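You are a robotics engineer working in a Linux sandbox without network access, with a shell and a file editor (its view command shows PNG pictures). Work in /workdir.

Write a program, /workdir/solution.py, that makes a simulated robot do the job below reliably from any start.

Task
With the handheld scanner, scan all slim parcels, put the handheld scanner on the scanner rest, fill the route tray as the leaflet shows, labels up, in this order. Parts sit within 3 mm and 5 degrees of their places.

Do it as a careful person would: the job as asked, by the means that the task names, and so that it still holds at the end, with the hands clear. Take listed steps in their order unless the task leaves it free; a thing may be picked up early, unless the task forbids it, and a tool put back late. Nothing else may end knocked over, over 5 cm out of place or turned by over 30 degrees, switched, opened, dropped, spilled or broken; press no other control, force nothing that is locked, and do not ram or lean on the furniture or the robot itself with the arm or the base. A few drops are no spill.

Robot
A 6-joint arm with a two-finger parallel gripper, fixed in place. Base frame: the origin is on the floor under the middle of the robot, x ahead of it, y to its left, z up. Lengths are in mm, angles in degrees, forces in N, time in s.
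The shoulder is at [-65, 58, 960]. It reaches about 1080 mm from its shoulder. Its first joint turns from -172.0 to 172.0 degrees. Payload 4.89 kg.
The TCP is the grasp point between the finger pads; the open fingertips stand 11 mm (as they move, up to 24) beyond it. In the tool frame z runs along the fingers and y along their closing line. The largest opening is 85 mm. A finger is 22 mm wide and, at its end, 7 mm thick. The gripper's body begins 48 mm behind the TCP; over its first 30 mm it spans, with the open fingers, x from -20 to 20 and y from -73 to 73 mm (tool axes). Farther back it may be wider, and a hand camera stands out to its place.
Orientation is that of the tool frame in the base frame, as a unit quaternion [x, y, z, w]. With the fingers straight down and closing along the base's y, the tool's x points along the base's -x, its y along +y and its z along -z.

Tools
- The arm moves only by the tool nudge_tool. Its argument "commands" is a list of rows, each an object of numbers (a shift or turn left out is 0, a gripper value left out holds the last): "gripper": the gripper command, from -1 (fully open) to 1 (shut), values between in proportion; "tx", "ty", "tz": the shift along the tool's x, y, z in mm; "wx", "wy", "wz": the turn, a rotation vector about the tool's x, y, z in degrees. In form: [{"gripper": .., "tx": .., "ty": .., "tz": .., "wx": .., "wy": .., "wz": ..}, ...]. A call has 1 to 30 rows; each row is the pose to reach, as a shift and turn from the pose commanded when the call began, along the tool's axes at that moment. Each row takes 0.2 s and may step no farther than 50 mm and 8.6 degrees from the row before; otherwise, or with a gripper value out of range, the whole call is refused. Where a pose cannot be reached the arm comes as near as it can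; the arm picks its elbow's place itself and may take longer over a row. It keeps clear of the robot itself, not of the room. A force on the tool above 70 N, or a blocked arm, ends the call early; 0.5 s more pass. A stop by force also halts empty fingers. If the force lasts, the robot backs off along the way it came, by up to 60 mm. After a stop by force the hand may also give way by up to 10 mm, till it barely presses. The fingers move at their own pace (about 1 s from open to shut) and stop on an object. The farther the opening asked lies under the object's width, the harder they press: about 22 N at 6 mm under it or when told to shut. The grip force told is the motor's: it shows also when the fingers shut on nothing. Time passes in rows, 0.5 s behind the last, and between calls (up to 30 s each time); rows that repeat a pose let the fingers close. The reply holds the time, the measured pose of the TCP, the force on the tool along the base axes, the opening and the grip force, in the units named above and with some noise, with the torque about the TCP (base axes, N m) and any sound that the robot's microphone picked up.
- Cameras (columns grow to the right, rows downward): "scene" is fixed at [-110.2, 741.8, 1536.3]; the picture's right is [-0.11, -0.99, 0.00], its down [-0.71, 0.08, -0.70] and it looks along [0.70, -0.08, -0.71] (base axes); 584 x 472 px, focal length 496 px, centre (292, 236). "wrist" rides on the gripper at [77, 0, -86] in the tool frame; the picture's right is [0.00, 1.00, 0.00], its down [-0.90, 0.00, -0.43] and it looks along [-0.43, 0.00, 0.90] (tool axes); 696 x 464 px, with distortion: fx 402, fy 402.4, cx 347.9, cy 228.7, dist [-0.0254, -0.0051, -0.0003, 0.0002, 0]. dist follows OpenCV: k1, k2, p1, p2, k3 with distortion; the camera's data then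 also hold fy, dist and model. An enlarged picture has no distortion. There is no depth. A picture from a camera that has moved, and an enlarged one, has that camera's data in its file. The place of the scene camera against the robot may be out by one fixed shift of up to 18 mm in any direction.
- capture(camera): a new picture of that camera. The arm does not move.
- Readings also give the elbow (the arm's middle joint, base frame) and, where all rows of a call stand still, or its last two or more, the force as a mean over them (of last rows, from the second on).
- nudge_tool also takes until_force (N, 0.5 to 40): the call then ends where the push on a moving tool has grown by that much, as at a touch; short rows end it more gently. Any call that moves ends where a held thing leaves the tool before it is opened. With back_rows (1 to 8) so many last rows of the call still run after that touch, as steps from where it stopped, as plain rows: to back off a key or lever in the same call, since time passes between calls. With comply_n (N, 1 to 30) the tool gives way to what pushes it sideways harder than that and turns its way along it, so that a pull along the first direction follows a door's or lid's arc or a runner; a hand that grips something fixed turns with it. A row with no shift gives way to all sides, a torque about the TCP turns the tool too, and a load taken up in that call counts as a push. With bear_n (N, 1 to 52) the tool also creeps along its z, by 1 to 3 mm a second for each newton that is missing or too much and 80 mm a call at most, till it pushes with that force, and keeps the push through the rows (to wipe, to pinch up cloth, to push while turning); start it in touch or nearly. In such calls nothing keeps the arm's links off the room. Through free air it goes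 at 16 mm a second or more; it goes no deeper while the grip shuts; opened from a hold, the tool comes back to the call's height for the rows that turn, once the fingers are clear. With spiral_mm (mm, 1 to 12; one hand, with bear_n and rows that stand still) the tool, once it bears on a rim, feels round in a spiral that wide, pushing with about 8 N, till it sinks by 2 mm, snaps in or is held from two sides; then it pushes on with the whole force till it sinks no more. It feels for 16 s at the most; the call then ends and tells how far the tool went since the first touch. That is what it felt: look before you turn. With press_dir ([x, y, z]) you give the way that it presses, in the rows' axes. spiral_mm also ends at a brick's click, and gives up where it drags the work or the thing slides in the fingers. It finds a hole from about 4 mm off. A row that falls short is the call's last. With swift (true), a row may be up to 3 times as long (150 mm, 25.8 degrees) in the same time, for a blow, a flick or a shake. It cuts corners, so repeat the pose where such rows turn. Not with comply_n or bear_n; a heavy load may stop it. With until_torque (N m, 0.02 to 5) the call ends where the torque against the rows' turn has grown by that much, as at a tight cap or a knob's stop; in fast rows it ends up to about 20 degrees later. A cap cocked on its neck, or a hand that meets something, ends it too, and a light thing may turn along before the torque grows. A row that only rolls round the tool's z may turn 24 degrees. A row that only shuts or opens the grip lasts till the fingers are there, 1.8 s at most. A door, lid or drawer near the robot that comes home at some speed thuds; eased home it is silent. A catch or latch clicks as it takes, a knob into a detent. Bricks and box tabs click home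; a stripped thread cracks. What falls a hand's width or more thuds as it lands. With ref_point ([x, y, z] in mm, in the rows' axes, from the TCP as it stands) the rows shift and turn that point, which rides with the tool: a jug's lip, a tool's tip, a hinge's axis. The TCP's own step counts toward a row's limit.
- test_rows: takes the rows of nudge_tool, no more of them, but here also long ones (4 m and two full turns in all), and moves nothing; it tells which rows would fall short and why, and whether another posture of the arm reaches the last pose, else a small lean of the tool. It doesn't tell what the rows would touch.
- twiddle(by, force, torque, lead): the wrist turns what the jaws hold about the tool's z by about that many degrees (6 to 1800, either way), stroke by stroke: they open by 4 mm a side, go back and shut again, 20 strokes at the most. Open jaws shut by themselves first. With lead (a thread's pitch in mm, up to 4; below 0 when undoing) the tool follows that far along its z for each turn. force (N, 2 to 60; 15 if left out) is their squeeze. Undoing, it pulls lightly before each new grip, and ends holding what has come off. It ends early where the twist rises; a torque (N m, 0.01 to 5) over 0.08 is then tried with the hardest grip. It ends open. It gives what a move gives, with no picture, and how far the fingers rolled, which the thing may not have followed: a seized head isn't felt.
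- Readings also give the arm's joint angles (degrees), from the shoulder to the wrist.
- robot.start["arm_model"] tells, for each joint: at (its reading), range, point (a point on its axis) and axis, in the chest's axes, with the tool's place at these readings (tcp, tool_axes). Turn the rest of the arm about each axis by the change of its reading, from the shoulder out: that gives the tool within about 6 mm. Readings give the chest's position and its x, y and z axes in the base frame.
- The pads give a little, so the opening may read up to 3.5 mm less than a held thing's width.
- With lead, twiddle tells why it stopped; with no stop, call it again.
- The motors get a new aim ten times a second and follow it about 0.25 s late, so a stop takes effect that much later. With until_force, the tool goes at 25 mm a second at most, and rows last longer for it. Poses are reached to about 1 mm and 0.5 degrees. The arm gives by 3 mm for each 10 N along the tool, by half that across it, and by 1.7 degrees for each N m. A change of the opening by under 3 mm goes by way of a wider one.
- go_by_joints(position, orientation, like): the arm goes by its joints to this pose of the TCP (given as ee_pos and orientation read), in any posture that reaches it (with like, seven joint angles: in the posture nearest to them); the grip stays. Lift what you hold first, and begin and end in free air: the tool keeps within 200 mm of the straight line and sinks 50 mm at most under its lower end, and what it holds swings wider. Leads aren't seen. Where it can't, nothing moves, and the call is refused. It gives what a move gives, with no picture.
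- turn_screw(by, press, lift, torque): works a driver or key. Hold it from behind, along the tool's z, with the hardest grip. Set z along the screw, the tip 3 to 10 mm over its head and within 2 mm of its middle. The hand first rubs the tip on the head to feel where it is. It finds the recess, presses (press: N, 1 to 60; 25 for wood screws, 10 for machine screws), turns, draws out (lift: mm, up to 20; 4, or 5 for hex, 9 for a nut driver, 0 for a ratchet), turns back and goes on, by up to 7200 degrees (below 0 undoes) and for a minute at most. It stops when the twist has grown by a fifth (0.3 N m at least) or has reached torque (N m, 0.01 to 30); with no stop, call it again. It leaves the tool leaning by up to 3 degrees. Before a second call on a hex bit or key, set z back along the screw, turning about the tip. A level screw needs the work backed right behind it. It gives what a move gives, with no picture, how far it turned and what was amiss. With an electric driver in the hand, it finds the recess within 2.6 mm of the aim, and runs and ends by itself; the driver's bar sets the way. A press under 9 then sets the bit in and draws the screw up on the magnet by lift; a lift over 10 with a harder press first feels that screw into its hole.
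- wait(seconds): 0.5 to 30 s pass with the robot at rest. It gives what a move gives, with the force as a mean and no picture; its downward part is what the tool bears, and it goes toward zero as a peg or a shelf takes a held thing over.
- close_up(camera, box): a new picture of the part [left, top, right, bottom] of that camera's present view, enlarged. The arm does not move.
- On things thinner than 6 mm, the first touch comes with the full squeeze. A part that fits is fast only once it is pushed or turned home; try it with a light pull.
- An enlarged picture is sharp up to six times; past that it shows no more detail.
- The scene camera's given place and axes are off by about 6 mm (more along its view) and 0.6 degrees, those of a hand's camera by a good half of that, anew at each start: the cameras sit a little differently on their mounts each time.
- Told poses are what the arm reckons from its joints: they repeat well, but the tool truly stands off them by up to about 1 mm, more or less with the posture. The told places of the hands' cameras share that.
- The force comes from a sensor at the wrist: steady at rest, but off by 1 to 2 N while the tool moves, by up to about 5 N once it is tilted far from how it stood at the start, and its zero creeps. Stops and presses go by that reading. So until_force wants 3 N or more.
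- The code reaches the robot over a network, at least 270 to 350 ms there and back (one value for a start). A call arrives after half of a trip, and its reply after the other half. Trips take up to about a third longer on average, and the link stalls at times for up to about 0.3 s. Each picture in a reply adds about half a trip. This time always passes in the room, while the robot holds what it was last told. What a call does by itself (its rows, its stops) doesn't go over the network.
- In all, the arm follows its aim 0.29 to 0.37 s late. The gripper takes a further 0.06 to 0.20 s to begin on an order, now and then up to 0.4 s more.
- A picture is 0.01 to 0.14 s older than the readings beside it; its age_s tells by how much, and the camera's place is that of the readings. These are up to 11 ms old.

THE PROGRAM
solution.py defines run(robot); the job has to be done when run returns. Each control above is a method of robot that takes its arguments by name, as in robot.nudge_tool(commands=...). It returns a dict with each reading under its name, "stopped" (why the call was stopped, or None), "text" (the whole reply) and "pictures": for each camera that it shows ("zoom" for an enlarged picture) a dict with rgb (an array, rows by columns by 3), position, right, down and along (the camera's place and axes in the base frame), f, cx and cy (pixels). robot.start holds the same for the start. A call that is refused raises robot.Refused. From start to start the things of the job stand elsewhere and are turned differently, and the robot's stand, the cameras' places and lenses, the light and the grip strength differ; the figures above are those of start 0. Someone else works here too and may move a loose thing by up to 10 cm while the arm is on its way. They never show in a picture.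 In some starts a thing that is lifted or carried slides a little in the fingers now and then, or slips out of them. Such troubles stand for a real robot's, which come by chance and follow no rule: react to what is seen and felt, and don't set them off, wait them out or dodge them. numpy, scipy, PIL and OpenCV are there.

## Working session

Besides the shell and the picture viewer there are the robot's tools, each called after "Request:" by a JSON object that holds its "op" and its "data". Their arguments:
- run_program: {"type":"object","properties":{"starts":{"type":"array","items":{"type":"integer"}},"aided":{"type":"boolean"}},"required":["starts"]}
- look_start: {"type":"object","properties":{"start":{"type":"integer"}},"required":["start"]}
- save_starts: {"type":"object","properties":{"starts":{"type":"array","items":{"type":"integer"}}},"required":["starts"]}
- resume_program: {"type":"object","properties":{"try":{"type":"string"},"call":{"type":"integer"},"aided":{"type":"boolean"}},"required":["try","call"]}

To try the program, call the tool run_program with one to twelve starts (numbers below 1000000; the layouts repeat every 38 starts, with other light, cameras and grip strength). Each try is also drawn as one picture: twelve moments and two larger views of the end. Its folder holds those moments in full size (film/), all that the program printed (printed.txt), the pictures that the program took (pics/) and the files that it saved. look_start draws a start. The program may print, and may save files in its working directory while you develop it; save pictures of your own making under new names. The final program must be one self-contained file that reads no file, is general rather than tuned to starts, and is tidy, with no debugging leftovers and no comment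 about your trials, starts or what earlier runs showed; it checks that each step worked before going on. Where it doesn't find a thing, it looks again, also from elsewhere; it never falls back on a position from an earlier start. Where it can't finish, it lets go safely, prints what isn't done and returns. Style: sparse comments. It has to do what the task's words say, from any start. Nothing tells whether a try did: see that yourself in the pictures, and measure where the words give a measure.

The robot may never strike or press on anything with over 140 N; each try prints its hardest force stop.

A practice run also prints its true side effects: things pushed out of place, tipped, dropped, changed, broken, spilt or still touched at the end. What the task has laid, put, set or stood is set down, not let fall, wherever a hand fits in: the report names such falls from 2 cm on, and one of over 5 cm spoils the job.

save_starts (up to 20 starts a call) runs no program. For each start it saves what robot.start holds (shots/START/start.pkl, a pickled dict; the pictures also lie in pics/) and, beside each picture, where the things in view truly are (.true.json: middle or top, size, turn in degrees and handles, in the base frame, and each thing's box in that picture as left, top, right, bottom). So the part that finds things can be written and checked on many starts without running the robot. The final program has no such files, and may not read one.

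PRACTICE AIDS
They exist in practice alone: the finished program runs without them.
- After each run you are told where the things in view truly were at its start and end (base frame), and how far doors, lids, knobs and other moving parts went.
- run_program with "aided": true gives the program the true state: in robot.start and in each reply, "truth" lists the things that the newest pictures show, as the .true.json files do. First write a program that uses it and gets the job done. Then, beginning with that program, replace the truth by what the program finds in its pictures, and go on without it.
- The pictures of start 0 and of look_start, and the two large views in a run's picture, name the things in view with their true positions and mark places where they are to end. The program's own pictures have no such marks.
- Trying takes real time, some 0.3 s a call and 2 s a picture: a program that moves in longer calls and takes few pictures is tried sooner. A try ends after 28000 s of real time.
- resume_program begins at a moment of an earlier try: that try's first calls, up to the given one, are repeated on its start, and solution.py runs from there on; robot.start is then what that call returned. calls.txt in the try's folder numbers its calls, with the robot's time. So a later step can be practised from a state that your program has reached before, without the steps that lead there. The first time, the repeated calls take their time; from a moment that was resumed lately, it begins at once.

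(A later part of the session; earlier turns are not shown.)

View /workdir/tmp/m.png

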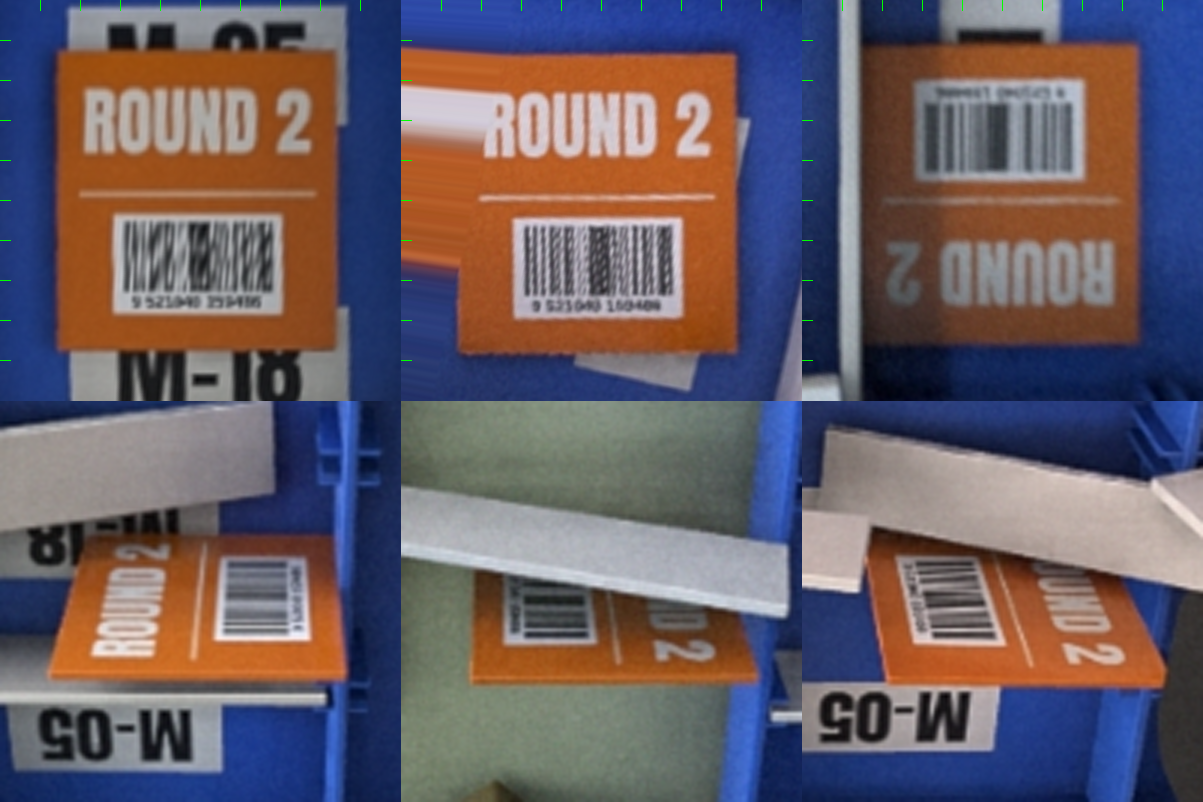

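```bash
cd /workdir && cat build.sh && wc -l src/*.py && cat src/10_base.py src/20_vision.py
```

```text
#!/bin/sh
cd /workdir; cat src/*.py > solution.py
[ "$1" = dev ] && cat dev/debug.py >> solution.py
[ -n "$2" ] && cat "$2" >> solution.py
python3 -m py_compile solution.py && rm -rf __pycache__; wc -l solution.py
  108 src/10_base.py
  276 src/20_vision.py
  301 src/25_things.py
  116 src/30_arm.py
  443 src/40_job.py
 1244 total
"""Scan the slim parcels, put the scanner back and fill the route tray as the leaflet shows."""
from collections import namedtuple
from contextlib import suppress
from functools import partial
from itertools import product

import cv2
import numpy as np
from scipy.ndimage import gaussian_filter1d
from scipy.optimize import least_squares
from scipy.spatial.transform import Rotation

# Millimetres and degrees. A part's frame lies in the middle of its top face with x along its length.
# The frames of tray and stand lie in the middle of their floors, x to the right and y to the back.
DESK = 750.0
TRAY_FLOOR, TRAY_DEPTH = DESK + 6, 30.0
BOARD_TOP = DESK + 8
TRAY, BOARD = (292.0, 232.0, 6.0), (270.0, 210.0, 8.0)
SCANNER, DIVIDER, CARD = (160.0, 76.0, 19.5), (137.0, 4.0, 30.0), (70.0, 2.5, 75.0)
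REST, PARKING = (90.0, -17.0, 71.5, 90.0), (72.0, 0.0, 19.5, 97.0)
DIVIDER_RACK, CARD_RACK = [(-60.0, y) for y in (-80.0, -40.0, 0.0, 40.0)], (-60.0, 80.0)
SLOTS, POCKET = [(-72.0, 38.0), (-72.0, -38.0), (72.0, 38.0), (72.0, -38.0)], (0.0, 121.0)
POCKET_DEPTH = 25.0
FULL_OPENING = 85.0

Kind = namedtuple("Kind", "size cell body tape")
PARCELS = {  # in the leaflet's order
    "K-37": Kind((122, 53, 62), (-72, -76), (64, 91, 65), (95, 71, 42)),
    "K-22": Kind((120, 52, 52), (-72, 0), (153, 154, 155), (138, 112, 58)),
    "K-14": Kind((124, 54, 58), (-72, 76), (118, 95, 63), (83, 60, 37)),
    "M-41": Kind((120, 53, 60), (72, -76), (43, 43, 47), (162, 97, 22)),
    "M-18": Kind((124, 52, 56), (72, 0), (115, 52, 45), (135, 108, 56)),
    "M-05": Kind((121, 54, 54), (72, 76), (145, 123, 46), (77, 58, 39)),
}
PAPER, BLUE, GREEN, WOOD = (178, 183, 195), (35, 62, 155), (125, 135, 105), (135, 105, 62)
SCREEN, YELLOW, BLACK, ORANGE = (65, 145, 230), (195, 160, 65), (25, 27, 32), (200, 85, 30)


class Trouble(Exception):
    """A step did not go as it should."""


def twist(v):
    """A shift and a rotation vector as a 4x4 pose."""
    pose = np.eye(4)
    pose[:3, :3] = Rotation.from_rotvec(v[3:], degrees=True).as_matrix()
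    pose[:3, 3] = v[:3]
    return pose


def untwist(pose):
    return np.r_[pose[:3, 3], Rotation.from_matrix(pose[:3, :3]).as_rotvec(degrees=True)]


def frame(x=0.0, y=0.0, z=0.0, yaw=0.0):
    return twist([x, y, z, 0, 0, yaw])


def pitch(angle):
    return twist([0, 0, 0, 0, angle, 0])


def roll(angle):
    return twist([0, 0, 0, angle, 0, 0])


def between(a, b):
    """Pose b in the frame of pose a."""
    return np.linalg.solve(a, b)


def blend(a, b, share):
    return a @ twist(untwist(between(a, b)) * share)


def apply(pose, points):
    return np.asarray(points, float) @ pose[:3, :3].T + pose[:3, 3]


def raised(pose, height):
    return frame(z=height) @ pose


def yaw_of(pose):
    return np.degrees(np.arctan2(-pose[0, 1], pose[1, 1]))


def near(a, b, distance, angle):
    v = untwist(between(a, b))
    return np.linalg.norm(v[:3]) <= distance and np.linalg.norm(v[3:]) <= angle


def corners(xs, ys, zs):
    return np.array(list(product(xs, ys, zs)), float)


def box_distance(points, pose, size):
    """Signed distance from a box that hangs below a pose."""
    local = apply(np.linalg.inv(pose), points) + (0, 0, size[2] / 2)
    excess = np.abs(local) - np.divide(size, 2)
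    return np.linalg.norm(np.maximum(excess, 0), axis=-1) + np.minimum(excess.max(-1), 0)


def fingertip(opening):
    """How far the fingertips stand beyond the TCP."""
    return np.sqrt(57.15 ** 2 - (opening / 2 - 5.5) ** 2) - 32.6


# ---------------------------------------------------------------- seeing

Edges = namedtuple("Edges", "points normals tangents contrast glossy")
Fit = namedtuple("Fit", "pose share count score")
FLAT, UPRIGHT, GRIPPED, FREE = [0, 1, 5], [0, 1, 2, 5], [0, 1, 2, 4, 5], [0, 1, 2, 3, 4, 5]  # axes that a fit may move
WIDE = (10.0, 5.0, 3.0, 1.5)  # how far edges are looked for, round by round, from a rough start


class View:
    """A picture and its camera. `mount` corrects the camera's told pose."""

    def __init__(self, picture, mount=np.eye(4)):
        self.rgb = np.asarray(picture["rgb"], np.float32)
        axes = np.column_stack([picture["right"], picture["down"], picture["along"]])
        self.told = np.eye(4)
        self.told[:3, :3] = Rotation.from_matrix(axes).as_matrix()
        self.told[:3, 3] = picture["position"]
        self.pose = self.told @ mount
        self.focal = np.array([picture["f"], picture.get("fy", picture["f"])], float)
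        self.centre = np.array([picture["cx"], picture["cy"]], float) - 0.5
        self.distortion = np.asarray(picture.get("dist", np.zeros(5)), float)
        self.clear = np.zeros(self.rgb.shape[:2], np.uint8)
        self.clear[2:-2, 2:-2] = 1

    def project(self, points, pose=None):
        pose = self.pose if pose is None else pose
        local = (points - pose[:3, 3]) @ pose[:3, :3]
        depth = np.maximum(local[..., 2], 1.0)
        x, y = local[..., 0] / depth, local[..., 1] / depth
        k1, k2, p1, p2, k3 = self.distortion
        r2 = np.minimum(x * x + y * y, 2.0)
        k = 1 + r2 * (k1 + r2 * (k2 + r2 * k3))
        bent = np.stack([x * k + 2 * p1 * x * y + p2 * (r2 + 2 * x * x),
                         y * k + 2 * p2 * x * y + p1 * (r2 + 2 * y * y)], -1)
        return np.clip(bent * self.focal + self.centre, -9999, 9999)

    def hide(self, points):
        """Marks what lies behind the convex hull of the points as not seen."""
        cv2.fillConvexPoly(self.clear, cv2.convexHull(self.project(points).round().astype(np.int32)), 0)

    def hide_hand(self, tool, opening):
        tip, half = fingertip(opening), opening / 2
        for side in (-1, 1):
            self.hide(apply(tool, corners((-13, 13), (side * (half - 1), side * (half + 10)), (tip - 40, tip + 2))))
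            self.hide(apply(tool, corners((-16, 16), (side * (half + 5), side * (half + 15)), (tip - 45, tip - 8))))
            self.hide(apply(tool, corners((-21, 21), (side * (half - 1), side * (half + 32)), (-55, tip - 37))))

    def sample(self, points, blur=0.0):
        """Colours at a 2-d array of points, and whether each is seen."""
        uv = self.project(points).astype(np.float32)
        rgb = cv2.GaussianBlur(self.rgb, (0, 0), blur) if blur > 0.4 else self.rgb
        return (cv2.remap(rgb, uv, None, cv2.INTER_CUBIC, borderMode=cv2.BORDER_REPLICATE),
                cv2.remap(self.clear, uv, None, cv2.INTER_NEAREST) > 0)

    def flat(self, pose, half_x, half_y, step):
        """The picture laid on the xy plane of a pose: columns along x, rows along y."""
        x, y = np.meshgrid(np.arange(-half_x, half_x + step / 2, step), np.arange(-half_y, half_y + step / 2, step))
        pixels = step * self.focal[0] / np.linalg.norm(pose[:3, 3] - self.pose[:3, 3])
        return self.sample(apply(pose, np.stack([x, y, 0 * x], -1)), 0.4 * pixels)


def tone(rgb):
    return np.log(np.maximum(rgb, 0) + 25.0).astype(np.float32)


def woodiness(rgb):
    shade = tone(rgb)
    return np.clip(shade[..., :1] - shade[..., 1:2], 0.0, 0.12)


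def blueness(rgb):
    shade = tone(rgb)
    return shade[..., 2:] - shade[..., :1]


def whiteness(rgb):
    return tone(rgb).min(-1, keepdims=True)


def orangeness(rgb):
    shade = tone(rgb)
    return np.clip(shade[..., :1] - shade[..., 1:2], 0.2, 0.6)


def paint(patches, step):
    """Draws (x, y, width, height, colour) patches; the first one sets the size."""
    half = [int(side / 2 / step) for side in patches[0][2:4]]
    x, y = np.meshgrid(*((np.arange((2 * n + 1) * 4) - (4 * n + 1.5)) * step / 4 for n in half))
    canvas = np.zeros(x.shape + (3,), np.float32) + np.float32(patches[0][4])
    for cx, cy, width, height, colour in patches[1:]:
        canvas[(abs(x - cx) <= width / 2) & (abs(y - cy) <= height / 2)] = colour
    return cv2.resize(canvas, None, fx=0.25, fy=0.25, interpolation=cv2.INTER_AREA)


def likeness(view, pose, patches, feature):
    """The correlation between a flat pattern and what the picture shows at a pose."""
    pattern = paint(patches, 2.0)
    rgb, seen = view.flat(pose, pattern.shape[1] - 1, pattern.shape[0] - 1, 2.0)
    if seen.sum() < 30:
        return 0.0
    a, b = (values - values.mean(0) for values in (feature(rgb)[seen], feature(pattern)[seen]))
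    return np.sum(a * b) / (np.linalg.norm(a) * np.linalg.norm(b) + 1e-6)


def search(view, around, radius, turns, patches, step, feature=tone):
    """The best few matches of a flat pattern near a pose, as (score, pose)."""
    pattern = feature(paint(patches, step))
    rows, columns, reach = pattern.shape[0] // 2, pattern.shape[1] // 2, round(radius / step)
    matches = []
    for turn in turns:
        pose = around @ frame(yaw=turn)
        rgb, seen = view.flat(pose, (columns + reach) * step, (rows + reach) * step, step)
        if seen.sum() < rows * columns:
            continue
        weight = cv2.GaussianBlur(seen.astype(np.float32), (0, 0), 4)[..., None] + 1e-3
        nearby = cv2.GaussianBlur(rgb * seen[..., None], (0, 0), 4) + 1e-3 * rgb[seen].mean(0)
        rgb[~seen] = (nearby / weight)[~seen]
        scores = np.nan_to_num(cv2.matchTemplate(feature(rgb), pattern, cv2.TM_CCOEFF_NORMED))
        scores[cv2.blur(seen.astype(np.float32), pattern.shape[1::-1])[rows:-rows, columns:-columns] < 0.55] = 0
        peaks = (scores == cv2.dilate(scores, np.ones((9, 9)))) & (scores > 0.25)
        matches += [(scores[row, column], pose, (column - reach) * step, (row - reach) * step)
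                    for row, column in zip(*np.nonzero(peaks))]
    best = []
    for score, pose, x, y in sorted(matches, key=lambda match: -match[0])[:150]:
        pose = pose @ frame(x, y)
        if len(best) < 6 and not any(near(pose, other, 25, 40) for _, other in best):
            best.append((score, pose))
    return best


def lettering(code):
    """A code in bold letters as the scanner shows it."""
    cells = []
    for letter in code:
        canvas = np.zeros((140, 140), np.uint8)
        cv2.putText(canvas, letter, (20, 110), cv2.FONT_HERSHEY_SIMPLEX, 3.5, 255, 14)
        x, y, width, height = cv2.boundingRect(canvas)
        glyph = canvas[y:y + height, x:x + width]
        if letter == "-":
            glyph = np.pad(glyph, ((3 * height, 3 * height // 2), (0, 0)))
        if letter == "1":
            glyph = np.pad(glyph, ((0, 0), (0, width // 2)))
            glyph[-14:] = 255
        ink, left, right = {"-": (12, 2, 1), "M": (32, 3, 3)}.get(letter, (30, 3, 0) if letter.isalpha() else (22, 2, 1))
        cells.append(np.pad(cv2.resize(glyph, (ink, 32), interpolation=cv2.INTER_AREA), ((3, 3), (left, right))))
    return np.float32(np.hstack(cells))


def read_code(band, codes):
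    """Which of the codes stands in a picture of white text on blue, or None."""
    text = cv2.GaussianBlur(band[..., 0], (0, 0), 1.5)

    def score(code):
        letters = cv2.GaussianBlur(lettering(code), (0, 0), 2.0)
        return max(cv2.matchTemplate(text, cv2.resize(letters, None, fx=size, fy=size), cv2.TM_CCOEFF_NORMED).max()
                   for size in (0.94, 0.97, 1.0, 1.03, 1.06))

    best = max(codes, key=score)
    return best if score(best) > 0.78 else None


def line(start, end, normal, inner, outer, spacing=3.0, glossy=False):
    """Sample points on an edge whose colour goes from inner to outer along the normal; glare may reverse a glossy one."""
    start, end = np.asarray(start, float), np.asarray(end, float)
    length = np.linalg.norm(end - start)
    count = max(3, int(length / spacing))
    contrast = np.subtract(inner, outer)
    common = (np.asarray(normal, float), (end - start) / length, contrast / np.linalg.norm(contrast), [glossy])
    return Edges(np.linspace(start, end, count), *(np.tile(field, (count, 1)) for field in common))


def join(parts):
    return Edges(*(np.concatenate(field) for field in zip(*parts)))


def outline(x, y, width, height, inner, outer, top=0.0, bottom=None, eye=None, spacing=3.0):
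    """A rectangle's edges. With an eye it is the top of a box: the edges that face the eye are taken at its bottom, if any."""
    parts = []
    for nx, ny in ((1, 0), (-1, 0), (0, 1), (0, -1)):
        middle = np.array([x + nx * width / 2, y + ny * height / 2, top])
        if eye is not None and (eye - middle) @ (nx, ny, 0) > (2 if bottom is None else 0):
            if bottom is None:
                continue
            middle[2] = bottom
        half = (height if nx else width) / 2
        along = np.array([ny, nx, 0]) * (half - min(2.5, half * 0.6))
        parts.append(line(middle - along, middle + along, (nx, ny, 0), inner, outer, spacing))
    return join(parts)


def silhouette(size, eye, inner, outer):
    """The edges of a box, hung below its frame, at which it ends as seen from an eye."""
    half = np.divide(size, 2)
    middle, parts = np.array([0, 0, -half[2]]), []
    for axis, a, b in product(range(3), (-1, 1), (-1, 1)):
        along, one, other = np.roll(np.eye(3), -axis, 0) * [[1], [a], [b]]
        centre = middle + half * (one + other)
        if ((eye - centre) @ one > 0) != ((eye - centre) @ other > 0):
            reach = along * half[axis] * 0.9
            parts.append(line(centre - reach, centre + reach, (one + other) / np.sqrt(2), inner, outer, glossy=True))
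    return join(parts)


def find_edges(view, pose, edges, reach):
    """Looks for each edge point within reach (mm): (seen, found, pixels, normals in the picture)."""
    points, normals = apply(pose, edges.points), edges.normals @ pose[:3, :3].T
    pixels = view.project(points)
    along = view.project(points + edges.tangents @ pose[:3, :3].T) - pixels
    across = np.stack([along[:, 1], -along[:, 0]], 1)
    across /= np.linalg.norm(across, axis=1, keepdims=True) + 1e-9
    scale = np.abs(((view.project(points + normals) - pixels) * across).sum(1))
    step = 0.33 / np.maximum(scale, 0.05)
    count = int(np.clip(reach / np.median(step), 4, 150)) + 5
    offsets = np.arange(-count, count + 1) * step[:, None]
    rgb, seen = view.sample(points[:, None] + offsets[..., None] * normals[:, None])
    profile = np.einsum("ijk,ik->ij", rgb, edges.contrast)
    slope = -gaussian_filter1d(profile, 2.5, axis=1, order=1) * seen
    slope, offsets = np.where(edges.glossy, np.abs(slope), slope)[:, 4:-4], offsets[:, 4:-4]
    peaks = (slope[:, 1:-1] >= slope[:, :-2]) & (slope[:, 1:-1] > slope[:, 2:])
    nearness = 1 - 0.5 * np.linspace(-1, 1, peaks.shape[1]) ** 2
    best = np.argmax(slope[:, 1:-1] * peaks * nearness, 1) + 1
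    rows = np.arange(len(best))
    before, peak, after = (slope[rows, best + k] for k in (-1, 0, 1))
    shift = offsets[rows, best] + step * 0.5 * (before - after) / np.minimum(before - 2 * peak + after, -1e-6)
    seen = seen[:, count - 4:count + 5].all(1) & (scale > 0.15)
    found = seen & peaks[rows, best - 1] & (peak > 0.8)
    return seen, found, view.project(points + shift[:, None] * normals), across


def fit(views, pose, model, free=FLAT, reaches=(6.0, 3.0, 1.5)):
    """Moves a pose until the edges of model(eye) lie on those of the pictures."""
    first = pose
    for reach in reaches:
        models = [model(between(pose, view.pose)[:3, 3]) for view in views]
        sightings = [find_edges(view, pose, edges, reach) for view, edges in zip(views, models)]
        seen, found, pixels, across = map(np.concatenate, zip(*sightings))
        if found.sum() < 12:
            return Fit(pose, 0.0, 0, -np.inf)

        def moved(values, start=pose):
            v = np.zeros(6)
            v[free] = values
            return start @ twist(v)

        def misses(values):
            shown = np.concatenate([view.project(apply(moved(values), edges.points)) for view, edges in zip(views, models)])
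            return np.r_[((shown - pixels) * across)[found].sum(1), 0.05 * values]

        result = least_squares(misses, np.zeros(len(free)), loss="cauchy", f_scale=reach / 4, x_scale=1.0)
        pose = moved(result.x)
    per_mm = views[0].focal[0] / np.linalg.norm(pose[:3, 3] - views[0].pose[:3, 3])
    normals = join(models).normals
    matched = normals[found][np.abs(result.fun[:found.sum()]) < max(1.0, 0.55 * per_mm)]
    shares = np.square(matched).sum(0) / np.maximum(np.square(normals[seen]).sum(0), 3)
    share = min(shares[axis] for axis in (0, 1) if axis in free)
    return Fit(pose, share * near(first, pose, 3 * reaches[0], 30), len(matched), 2 * len(matched) - seen.sum())


def calibrate(views, poses, start, edges):
    """The camera's true seat on the hand and the target's pose, from views of one level target."""
    values = np.zeros(9)
    for reach in (3.0, 1.5):
        sightings = [find_edges(view, pose, edges, reach) for view, pose in zip(views, poses)]

        def misses(v):
            points, mount = apply(start @ frame(v[6], v[7], 0, v[8]), edges.points), twist(v[:6])
            return np.concatenate([((view.project(points[found], view.told @ mount) - pixels[found]) * across[found]).sum(1)
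                                   for view, (_, found, pixels, across) in zip(views, sightings)] + [0.3 * v[3:6]])

        values = least_squares(misses, values, loss="soft_l1", f_scale=reach / 4).x
        poses = [start @ frame(values[6], values[7], 0, values[8])] * len(views)
        for view in views:
            view.pose = view.told @ twist(values[:6])
    return twist(values[:6]), poses[0]
```

```bash
cd /workdir && cat src/25_things.py src/30_arm.py
```

```text
# ---------------------------------------------------------------- the things

class Thing:
    """Something that the program finds, with its last known pose."""
    free = free_from_afar = UPRIGHT
    radius = 220.0  # of the search in one picture
    least = (0.45, 30)  # share (along each axis) and number of edge points that have to match
    spare, lift = 14.0, 50.0  # added opening of the fingers; height from which it is approached
    play, turns = (2.0, 2.0, 5.0), (0, 180)  # how far from its place it may sit, and which ways round
    descent, tries = [(5.0, 5.0)], [(0, 0)]  # (height, step) stages of lowering it; shifts to try where it catches
    leans = [pitch(0), pitch(12), pitch(-12), roll(15), roll(-15)]  # tried where it does not seem to lie level

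    def __init__(self, name, size):
        self.name, self.size, self.pose = name, size, None

    @property
    def opening(self):
        return min(self.size[1] + self.spare, FULL_OPENING)

    def edges(self, eye):
        raise NotImplementedError

    def candidates(self, view, around, radius):
        return []

    def confirm(self, view, pose):
        """The pose if the picture shows this very thing there, or None."""
        return pose

    def shift_to(self, pose):
        self.pose = pose

    def track(self, view, starts=None, free=None, reaches=(6.0, 3.0, 1.5)):
        """Takes the pose from the best fit to a picture; tells whether the thing was seen."""
        starts, free = [self.pose] if starts is None else starts, free or self.free
        fits = [fit([view], start, self.edges, free, reaches) for start in starts]
        if self.adopt(view, [result for result in fits if result.share > 0.7]):
            return True
        poor = [result.pose for result in fits if 0.1 < result.share <= 0.7 and free == UPRIGHT]
        askew = [fit([view], pose @ lean, self.edges, FREE, WIDE) for pose, lean in product(poor, self.leans)]
        return self.adopt(view, fits + [result._replace(score=result.score - 20) for result in askew if result.share > 0.75])

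    def adopt(self, view, fits):
        for pose, share, count, _ in sorted(fits, key=lambda result: -result.score):
            pose = self.confirm(view, pose) if share > self.least[0] and count >= self.least[1] else None
            if pose is not None:
                self.shift_to(pose)
                return True
        return False

    def find(self, view, arounds, free=None):
        starts = [pose for around in arounds for _, pose in self.candidates(view, around, self.radius)]
        return self.track(view, starts + [self.pose] * (self.pose is not None), free or self.free_from_afar, WIDE)

    def levels(self):
        """The heights at which its frame may lie: on the desk or a floor, on the tray's rim, on the parcels."""
        return [DESK + support + self.size[2] for support in (4, 36, 60)]

    def track_in_hand(self, view, pose):
        slid = [raised(pose, -down) @ pitch(angle) for down, angle in product((0, 5, 10), (0, -6, 6, -12, 12))]
        return self.track(view, slid, GRIPPED)

    def hover(self, grip):
        return self.pose @ frame(z=self.lift) @ grip

    def ways_in(self, place):
        """The poses in which it may be let go on a place, the best first."""
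        return [place @ frame(yaw=turn) for turn in self.turns]

    def sits_at(self, place, leeway=1.0):
        misses = (untwist(between(place @ frame(yaw=turn), self.pose)) for turn in self.turns)
        return any(np.linalg.norm(miss[:3] / self.play) <= leeway and np.linalg.norm(miss[3:]) <= 2.5 for miss in misses)

    def hull(self):
        length, width, height = self.size
        return corners((-length / 2 - 2, length / 2 + 2), (-width / 2 - 2, width / 2 + 2), (1, -height))


class Holder(Thing):
    """Tray or stand; what it holds goes along with it, hides some edges and adds its own."""
    free = free_from_afar = FLAT
    least = (0.35, 50)
    fixtures = []

    def __init__(self, name, size):
        super().__init__(name, size)
        self.parts = {}

    def shift_to(self, pose):
        self.pose = pose
        for part, place in self.parts.items():
            part.pose = pose @ place

    def solids(self, without=None):
        return self.fixtures + [(place, part.size) for part, place in self.parts.items() if part is not without]

    def with_parts(self, edges, eye):
        groups = [(None, edges)]
        for part, place in self.parts.items():
            own = part.edges(apply(np.linalg.inv(place), eye))
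            turn = place[:3, :3].T
            groups.append((part, Edges(apply(place, own.points), own.normals @ turn, own.tangents @ turn, *own[3:])))
        kept = []
        for part, group in groups:
            rays = eye - group.points
            rays /= np.linalg.norm(rays, axis=1, keepdims=True)
            path = group.points[:, None] + rays[:, None] * np.arange(4, 90, 5)[:, None]
            clear = np.ones(len(rays), bool)
            for place, size in self.solids(part):
                clear &= box_distance(path, place, size).min(1) > 1.5
            kept.append(Edges(*(field[clear] for field in group)))
        return join(kept)


class Tray(Holder):
    fixtures = ([(frame(x, 0, TRAY_DEPTH), (4, 232, TRAY_DEPTH)) for x in (-144, 0, 144)]
                + [(frame(0, y, TRAY_DEPTH), (292, 4, TRAY_DEPTH)) for y in (-114, 114)]
                + [(frame(x + end, y, TRAY_DEPTH), (10, 12, TRAY_DEPTH)) for x, y in SLOTS for end in (-65, 65)])
    pattern = ([(0, 0, 330, 280, GREEN), (0, 0, 296, 236, BLUE), (*POCKET, 78, 12, BLUE)]
               + [(*kind.cell, 70, 30, (130, 135, 145)) for kind in PARCELS.values()])

    def levels(self):
        return [TRAY_FLOOR]

    def confirm(self, view, pose):
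        return frame(*pose[:2, 3], TRAY_FLOOR, yaw_of(pose))

    @staticmethod
    def labels():
        return join([outline(*kind.cell, 70.3, 30.4, PAPER, BLUE) for kind in PARCELS.values()])

    def edges(self, eye):
        return join([self.with_parts(self.labels(), eye),
                     outline(0, 0, *TRAY[:2], BLUE, GREEN, TRAY_DEPTH - 0.5, -6, eye, 5)])

    @staticmethod
    def facing(view, pose):
        """The pose, turned so that the pocket lies at its back."""
        def pocket_seen(turn):
            rgb, seen = view.flat(pose @ frame(yaw=turn) @ frame(*POCKET, TRAY_DEPTH), 35, 3, 1.0)
            return np.mean((blueness(rgb)[..., 0] > 0.25) * seen + 0.5 * ~seen)

        return pose @ frame(yaw=max((0, 180), key=pocket_seen))

    def candidates(self, view, around, radius, turns=range(-45, 46, 5)):
        """Matches it at the height at which its contents make the plainest pattern."""
        loads = [(x + place[0, 3], place[1, 3], *rest) for part, place in self.parts.items() if isinstance(part, Parcel)
                 for x, _, *rest in part.pattern]
        height = 9 + 1.7 * len(loads)
        matches = search(view, raised(around, height), radius, turns, self.pattern + loads, 6)
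        return [(score, raised(pose, -height)) for score, pose in matches]


class Stand(Holder):
    fixtures = ([(frame(90, -17, 52), (76, 100, 52))]  # the rest, and the rack's pegs with room for closing fingers
                + [(frame(x + end, y, 15), (14, 30, 15)) for x, y in DIVIDER_RACK for end in (-51.5, 51.5)])
    pattern = [(0, 0, 310, 250, GREEN), (0, 0, 270, 210, WOOD), (100, -17, 90, 180, (130, 122, 85))]

    def levels(self):
        return [BOARD_TOP]

    def edges(self, eye):
        return self.with_parts(outline(0, 0, *BOARD[:2], (1, 0, 0), (0, 0.8, 0.2), 0, -8, eye), eye)

    def candidates(self, view, around, radius):
        return search(view, around, radius, range(-45, 46, 5), self.pattern, 5, woodiness)


class Scanner(Thing):
    least, turns = (0.62, 30), (0,)
    pattern = [(0, 0, 156, 76, BLACK), (2.6, 0, 103, 60, SCREEN), (36, 0, 8, 54, (160, 190, 235)),
               (-59, 0, 11, 24, YELLOW)]

    def edges(self, eye):
        return join([outline(2.6, 0, 102.6, 59.4, SCREEN, BLACK), outline(-59, 0, 11.3, 24, YELLOW, BLACK, 1.5)])

    def candidates(self, view, around, radius):
        return search(view, around, radius, range(-180, 180, 8), self.pattern, 4, blueness)

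    def confirm(self, view, pose):
        screen, seen = view.flat(pose, 44, 26, 2.0)
        alike = all(likeness(view, pose, self.pattern, feature) > 0.55 for feature in (tone, blueness))
        return pose if alike and seen.any() and np.median(blueness(screen[seen])) > 0.4 else None

    def shown_code(self, view):
        band, _ = view.flat(self.pose @ frame(-3, 14, 0, -90), 14.5, 7, 0.225)
        return read_code(band[::-1], PARCELS)


class Sheet(Thing):
    """A thin part that stands on its edge."""
    free_from_afar, radius, least = FLAT, 125.0, (0.4, 8)
    spare, lift, leans = 11.0, 45.0, []
    tries = [(0, 0), (1.2, 0), (-1.2, 0), (0, 0.9), (0, -0.9), (2.4, 0), (-2.4, 0)]

    def edges(self, eye):
        """The ends and the far side of its top; it is too thin for its width to tell its distance."""
        return outline(0, 0, *self.size[:2], self.contrast, (0, 0, 0), eye=eye + (0, np.copysign(5, eye[1]), 0))

    def candidates(self, view, around, radius):
        """Matches the far edge of its top, which looks the same however much of its face is seen."""
        away = around[:2, 3] - view.pose[:2, 3]
        turns = np.degrees(np.arctan2(-away[0], away[1])) - yaw_of(around) + np.arange(-90, 90, 2.5)
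        pattern = [(0, 0, self.size[0] + 20, 9, BLUE), (0, -3, self.size[0], 4, self.colour)]
        matches = search(view, around, radius, turns, pattern, 1.5, self.feature)
        matches = [(score, pose @ frame(y=-3)) for score, pose in matches if score > 0.75]
        return [(score, pose) for score, pose in matches if not self.runs_on(view, pose)]

    def stands_out(self, view, pose, half_length):
        """By how much a stretch of its top differs from what is seen behind it; nan if it is hidden."""
        side = np.sign(between(pose, view.pose)[1, 3]) or 1
        rgb, seen = view.flat(pose @ frame(y=-3 * side), half_length, 3, 3.0)
        contrast = side * (self.feature(rgb[-1]) - self.feature(rgb[0]))[seen[0] & seen[-1]]
        return np.median(contrast) if contrast.size else np.nan

    def runs_on(self, view, pose):
        half = self.size[0] / 2
        return any(self.stands_out(view, pose @ frame(x), 9) > self.stands_out(view, pose, half - 3) / 2
                   for x in (-half - 15, half + 15))

    def confirm(self, view, pose):
        """Checks that its top stands out, and keeps it facing as it did."""
        if self.stands_out(view, pose, self.size[0] / 2 - 3) < 0.1:
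            return None
        return pose if pose[:3, 0] @ self.pose[:3, 0] > 0 else pose @ frame(yaw=180)

    def track_in_hand(self, view, pose):
        """Seen edge-on it shows only its sideways place; the opening tells that it is held."""
        if not self.track(view, [pose], [1], (2.0, 1.5)):
            self.pose = pose
        return True


class Divider(Sheet):
    colour, contrast, feature = PAPER, (0.3, 0.3, 0.9), staticmethod(whiteness)
    lift, play = 60.0, (3.5, 3.0, 3.0)
    descent = [(TRAY_DEPTH + 4, 4.0), (TRAY_DEPTH - 10, 1.0)]


class Card(Sheet):
    colour, contrast, feature = ORANGE, (0.75, -0.6, -0.2), staticmethod(orangeness)
    play, turns = (3.5, 6.5, 4.0), (0,)
    descent = [(POCKET_DEPTH + 4, 4.0), (POCKET_DEPTH - 8, 1.0)]

    def ways_in(self, place):
        """Where the pocket is too far for an upright hand, the card goes in leaning and then slides home."""
        above_mouth = self.size[2] - POCKET_DEPTH + 4
        return [place @ frame(z=-above_mouth) @ roll(lean) @ frame(z=above_mouth) for lean in range(9)]


class Parcel(Thing):
    lift = 72.0
    print_marks = [(0, 11, 38, 9, (110, 112, 120)), (-14, -2.5, 17, 9, (95, 97, 105)), (21, -16, 18, 8, (115, 117, 125))]

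    def __init__(self, code):
        self.code, self.kind = code, PARCELS[code]
        super().__init__(f"parcel {code}", self.kind.size)
        body, tape, reach = self.kind.body, self.kind.tape, self.size[0] / 2 - 3
        lines = []
        for side in (-1, 1):
            lines.append(line((side * 33, -11, 0), (side * 33, 11, 0), (side, 0, 0), PAPER, tape, 1.5, True))
            for end in (-1, 1):
                lines += [line((end * 36, side * 13, 0), (end * reach, side * 13, 0), (0, side, 0), tape, body, 2, True),
                          line((end * 33, side * 15, 0), (end * 33, side * 22, 0), (end, 0, 0), PAPER, body, 1.5)]
        self.lines = join(lines)
        length, width, _ = self.size
        self.pattern = [(0, 0, length - 2, width - 1, body), (0, 0, length, 26, tape),
                        (0, 0, 66, 49, PAPER), (0, 0, 56, 40, (150, 154, 165))]

    def edges(self, eye):
        """On a white box the label's sides hardly show, so the box's own outline stands in for them."""
        if min(self.kind.body) > 120:
            return join([self.lines, outline(0, 0, self.size[0] - 0.7, self.size[1] - 0.7, PAPER, BLACK, eye=eye)])
        return join([self.lines] + [line((-30, side * 24.5, 0), (30, side * 24.5, 0), (0, side, 0), PAPER, self.kind.body)
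                                    for side in (-1, 1)])

    def candidates(self, view, around, radius):
        return search(view, around, radius, range(-88, 89, 8), self.pattern, 4)

    def confirm(self, view, pose):
        """Checks the colours and turns the frame so that the label's print stands upright."""
        rgb, seen = view.flat(pose, 56, 23, 1.0)
        x, y = np.meshgrid(np.abs(np.arange(-56, 57)), np.abs(np.arange(-23, 24)))
        areas = [seen & area for area in (x < 31, (x > 37) & (y > 15), (x > 37) & (y < 11))]
        if min(area.sum() for area in areas) < 40:
            return None
        paper = np.percentile(rgb[areas[0]], 85, axis=0)
        colours = tone(np.array([np.median(rgb[areas[1]], 0), np.percentile(rgb[areas[2]], 25, 0)]) * PAPER / paper)

        def misfit(code):
            difference = colours - tone(np.array([PARCELS[code].body, PARCELS[code].tape]))
            return difference[0].var() + 0.05 * difference[0].mean() ** 2 + min(0.3 * difference[1].var(), 0.015)

        if min(PARCELS, key=misfit) != self.code or misfit(self.code) > 0.03:
            return None
        marks = paint([(0, 0, 112, 46, PAPER)] + self.print_marks, 1.0)[..., 1]
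        green = rgb[..., 1][areas[0]]
        upright = (marks - marks[::-1, ::-1])[areas[0]] @ (green - green.mean()) >= 0
        return pose if upright else pose @ frame(yaw=180)


# ---------------------------------------------------------------- the arm

DOWN = pitch(180)
ARM_ROOT = np.array([60.0, 0.0, 960.0])


def posture(tool):
    """The arm's stretch and the angles of its first and last joint for a pose of the tool."""
    wrist = tool[:3, 3] - 242 * tool[:3, 2] - ARM_ROOT
    first = np.arctan2(wrist[1], wrist[0]) - np.arcsin(min(1.0, 134 / np.hypot(*wrist[:2])))
    ahead = np.array([np.cos(first), np.sin(first), 0])
    link = np.cross(tool[:3, 2], (-ahead[1], ahead[0], 0))
    link /= np.linalg.norm(link)
    end = wrist - 100 * link
    last = np.arctan2(tool[:3, 1] @ link, -tool[:3, 0] @ link)
    return np.hypot(end @ ahead, end[2]), np.degrees(first), np.degrees(last)


def reachable(tool):
    stretch, _, last = posture(tool)
    return stretch <= 813 and abs(last) <= 171


def drawn_in(tool):
    """The pose, brought towards the robot until it lies well within reach."""
    outward = tool[:2, 3] - ARM_ROOT[:2]
    for _ in range(100):
        if posture(tool)[0] <= 800:
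            break
        tool = frame(*(-5 * outward / np.linalg.norm(outward))) @ tool
    return tool


def swing(start, goal):
    """Waypoints between two poses that turn the last joint within its range."""
    yaws = []
    for pose in (start, goal):
        _, first, last = posture(pose)
        yaws.append(yaw_of(pose) + 360 * round((first - last - yaw_of(pose)) / 360))
    leans = [frame(yaw=-yaw) @ frame(*-pose[:3, 3]) @ pose for yaw, pose in zip(yaws, (start, goal))]
    count = 2 + int(abs(yaws[1] - yaws[0]) / 30)
    return [drawn_in(frame(*(start[:3, 3] + (goal[:3, 3] - start[:3, 3]) * share), yaws[0] + (yaws[1] - yaws[0]) * share)
                     @ blend(*leans, share)) for share in np.linspace(0, 1, count + 1)]


def hand_points(opening):
    """Points on the outside of fingers, gripper body and camera, in the tool frame."""
    half, tip = opening / 2, fingertip(opening)
    profile = np.array([(11, half + 7, tip), (11, half + 8, tip - 12), (8, half + 14, tip - 20), (8, half + 23, tip - 37),
                        (14, half + 33, tip - 49), (20, max(64, half + 33), -66)])
    flank = np.concatenate([np.linspace(a, b, 4) for a, b in zip(profile, profile[1:])])
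    return np.concatenate([flank * (x, y, 1) for x in (-1, 0, 1) for y in (-1, 1)]
                          + [corners((-60, -40), (-30, -15, 0, 15, 30), (-60,)),
                             corners((62, 95), (-25, 0, 25), (-75,)), corners((-20, 20), (-15, 0, 15), (-48,))])


class Arm:
    def __init__(self, robot):
        self.robot = robot
        self.mount = np.eye(4)
        self.take(robot.start)
        self.aim = self.pose
        self.tool_from_camera = between(View(robot.start["pictures"]["wrist"]).told, self.pose)

    def take(self, reply):
        self.pose = np.eye(4)
        self.pose[:3, :3] = Rotation.from_quat(reply["orientation"]).as_matrix()
        self.pose[:3, 3] = reply["ee_pos"]
        self.opening, self.stopped = reply["width"], reply["stopped"]

    def follow(self, goals, step, **options):
        """Goes through the poses; tells whether it came to the last without a stop."""
        poses, start = [], self.aim
        for goal in goals:
            turn = np.linalg.norm(untwist(between(start, goal))[3:])
            count = int(np.ceil(max(np.linalg.norm(goal[:3, 3] - start[:3, 3]) / step, turn / 7, 1e-3)))
            poses += [blend(start, goal, (k + 1) / count) for k in range(count)]
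            start = goal
        for first in range(0, len(poses), 20):
            part = poses[first:first + 20]
            rows = [dict(zip(("tx", "ty", "tz", "wx", "wy", "wz"), untwist(between(self.aim, pose)).tolist()))
                    for pose in part + [part[-1]]]
            self.take(self.robot.nudge_tool(commands=rows, **options))
            if self.stopped or not near(self.pose, part[-1], 15, 3):
                self.aim = self.pose
                return False
            self.aim = blend(part[-1], self.pose, 0.35)  # works off the servos' offset without chasing their scatter
        return True

    def move(self, *goals, step=30.0):
        if not self.follow(goals, step):
            raise Trouble(f"the arm stopped short ({self.stopped or 'out of reach'})")

    def settle(self, goal):
        for _ in range(3):
            if not near(self.pose, goal, 0.5, 0.25):
                self.move(goal, step=10)

    def feel(self, goal, step, force=4.0):
        """Goes towards a pose until it touches; tells how far it stayed from it."""
        self.follow([goal], step, until_force=force)
        return np.linalg.norm(self.pose[:3, 3] - goal[:3, 3])

    def grip(self, opening):
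        command = float(np.clip(1 - 2 * opening / FULL_OPENING, -1, 1))
        self.take(self.robot.nudge_tool(commands=[{"gripper": command}]))
        if self.stopped:
            self.aim = self.pose

    def view(self):
        view = View(self.robot.capture(camera="wrist")["pictures"]["wrist"], self.mount)
        self.pose = view.told @ self.tool_from_camera
        view.hide_hand(self.pose, self.opening)
        return view
```

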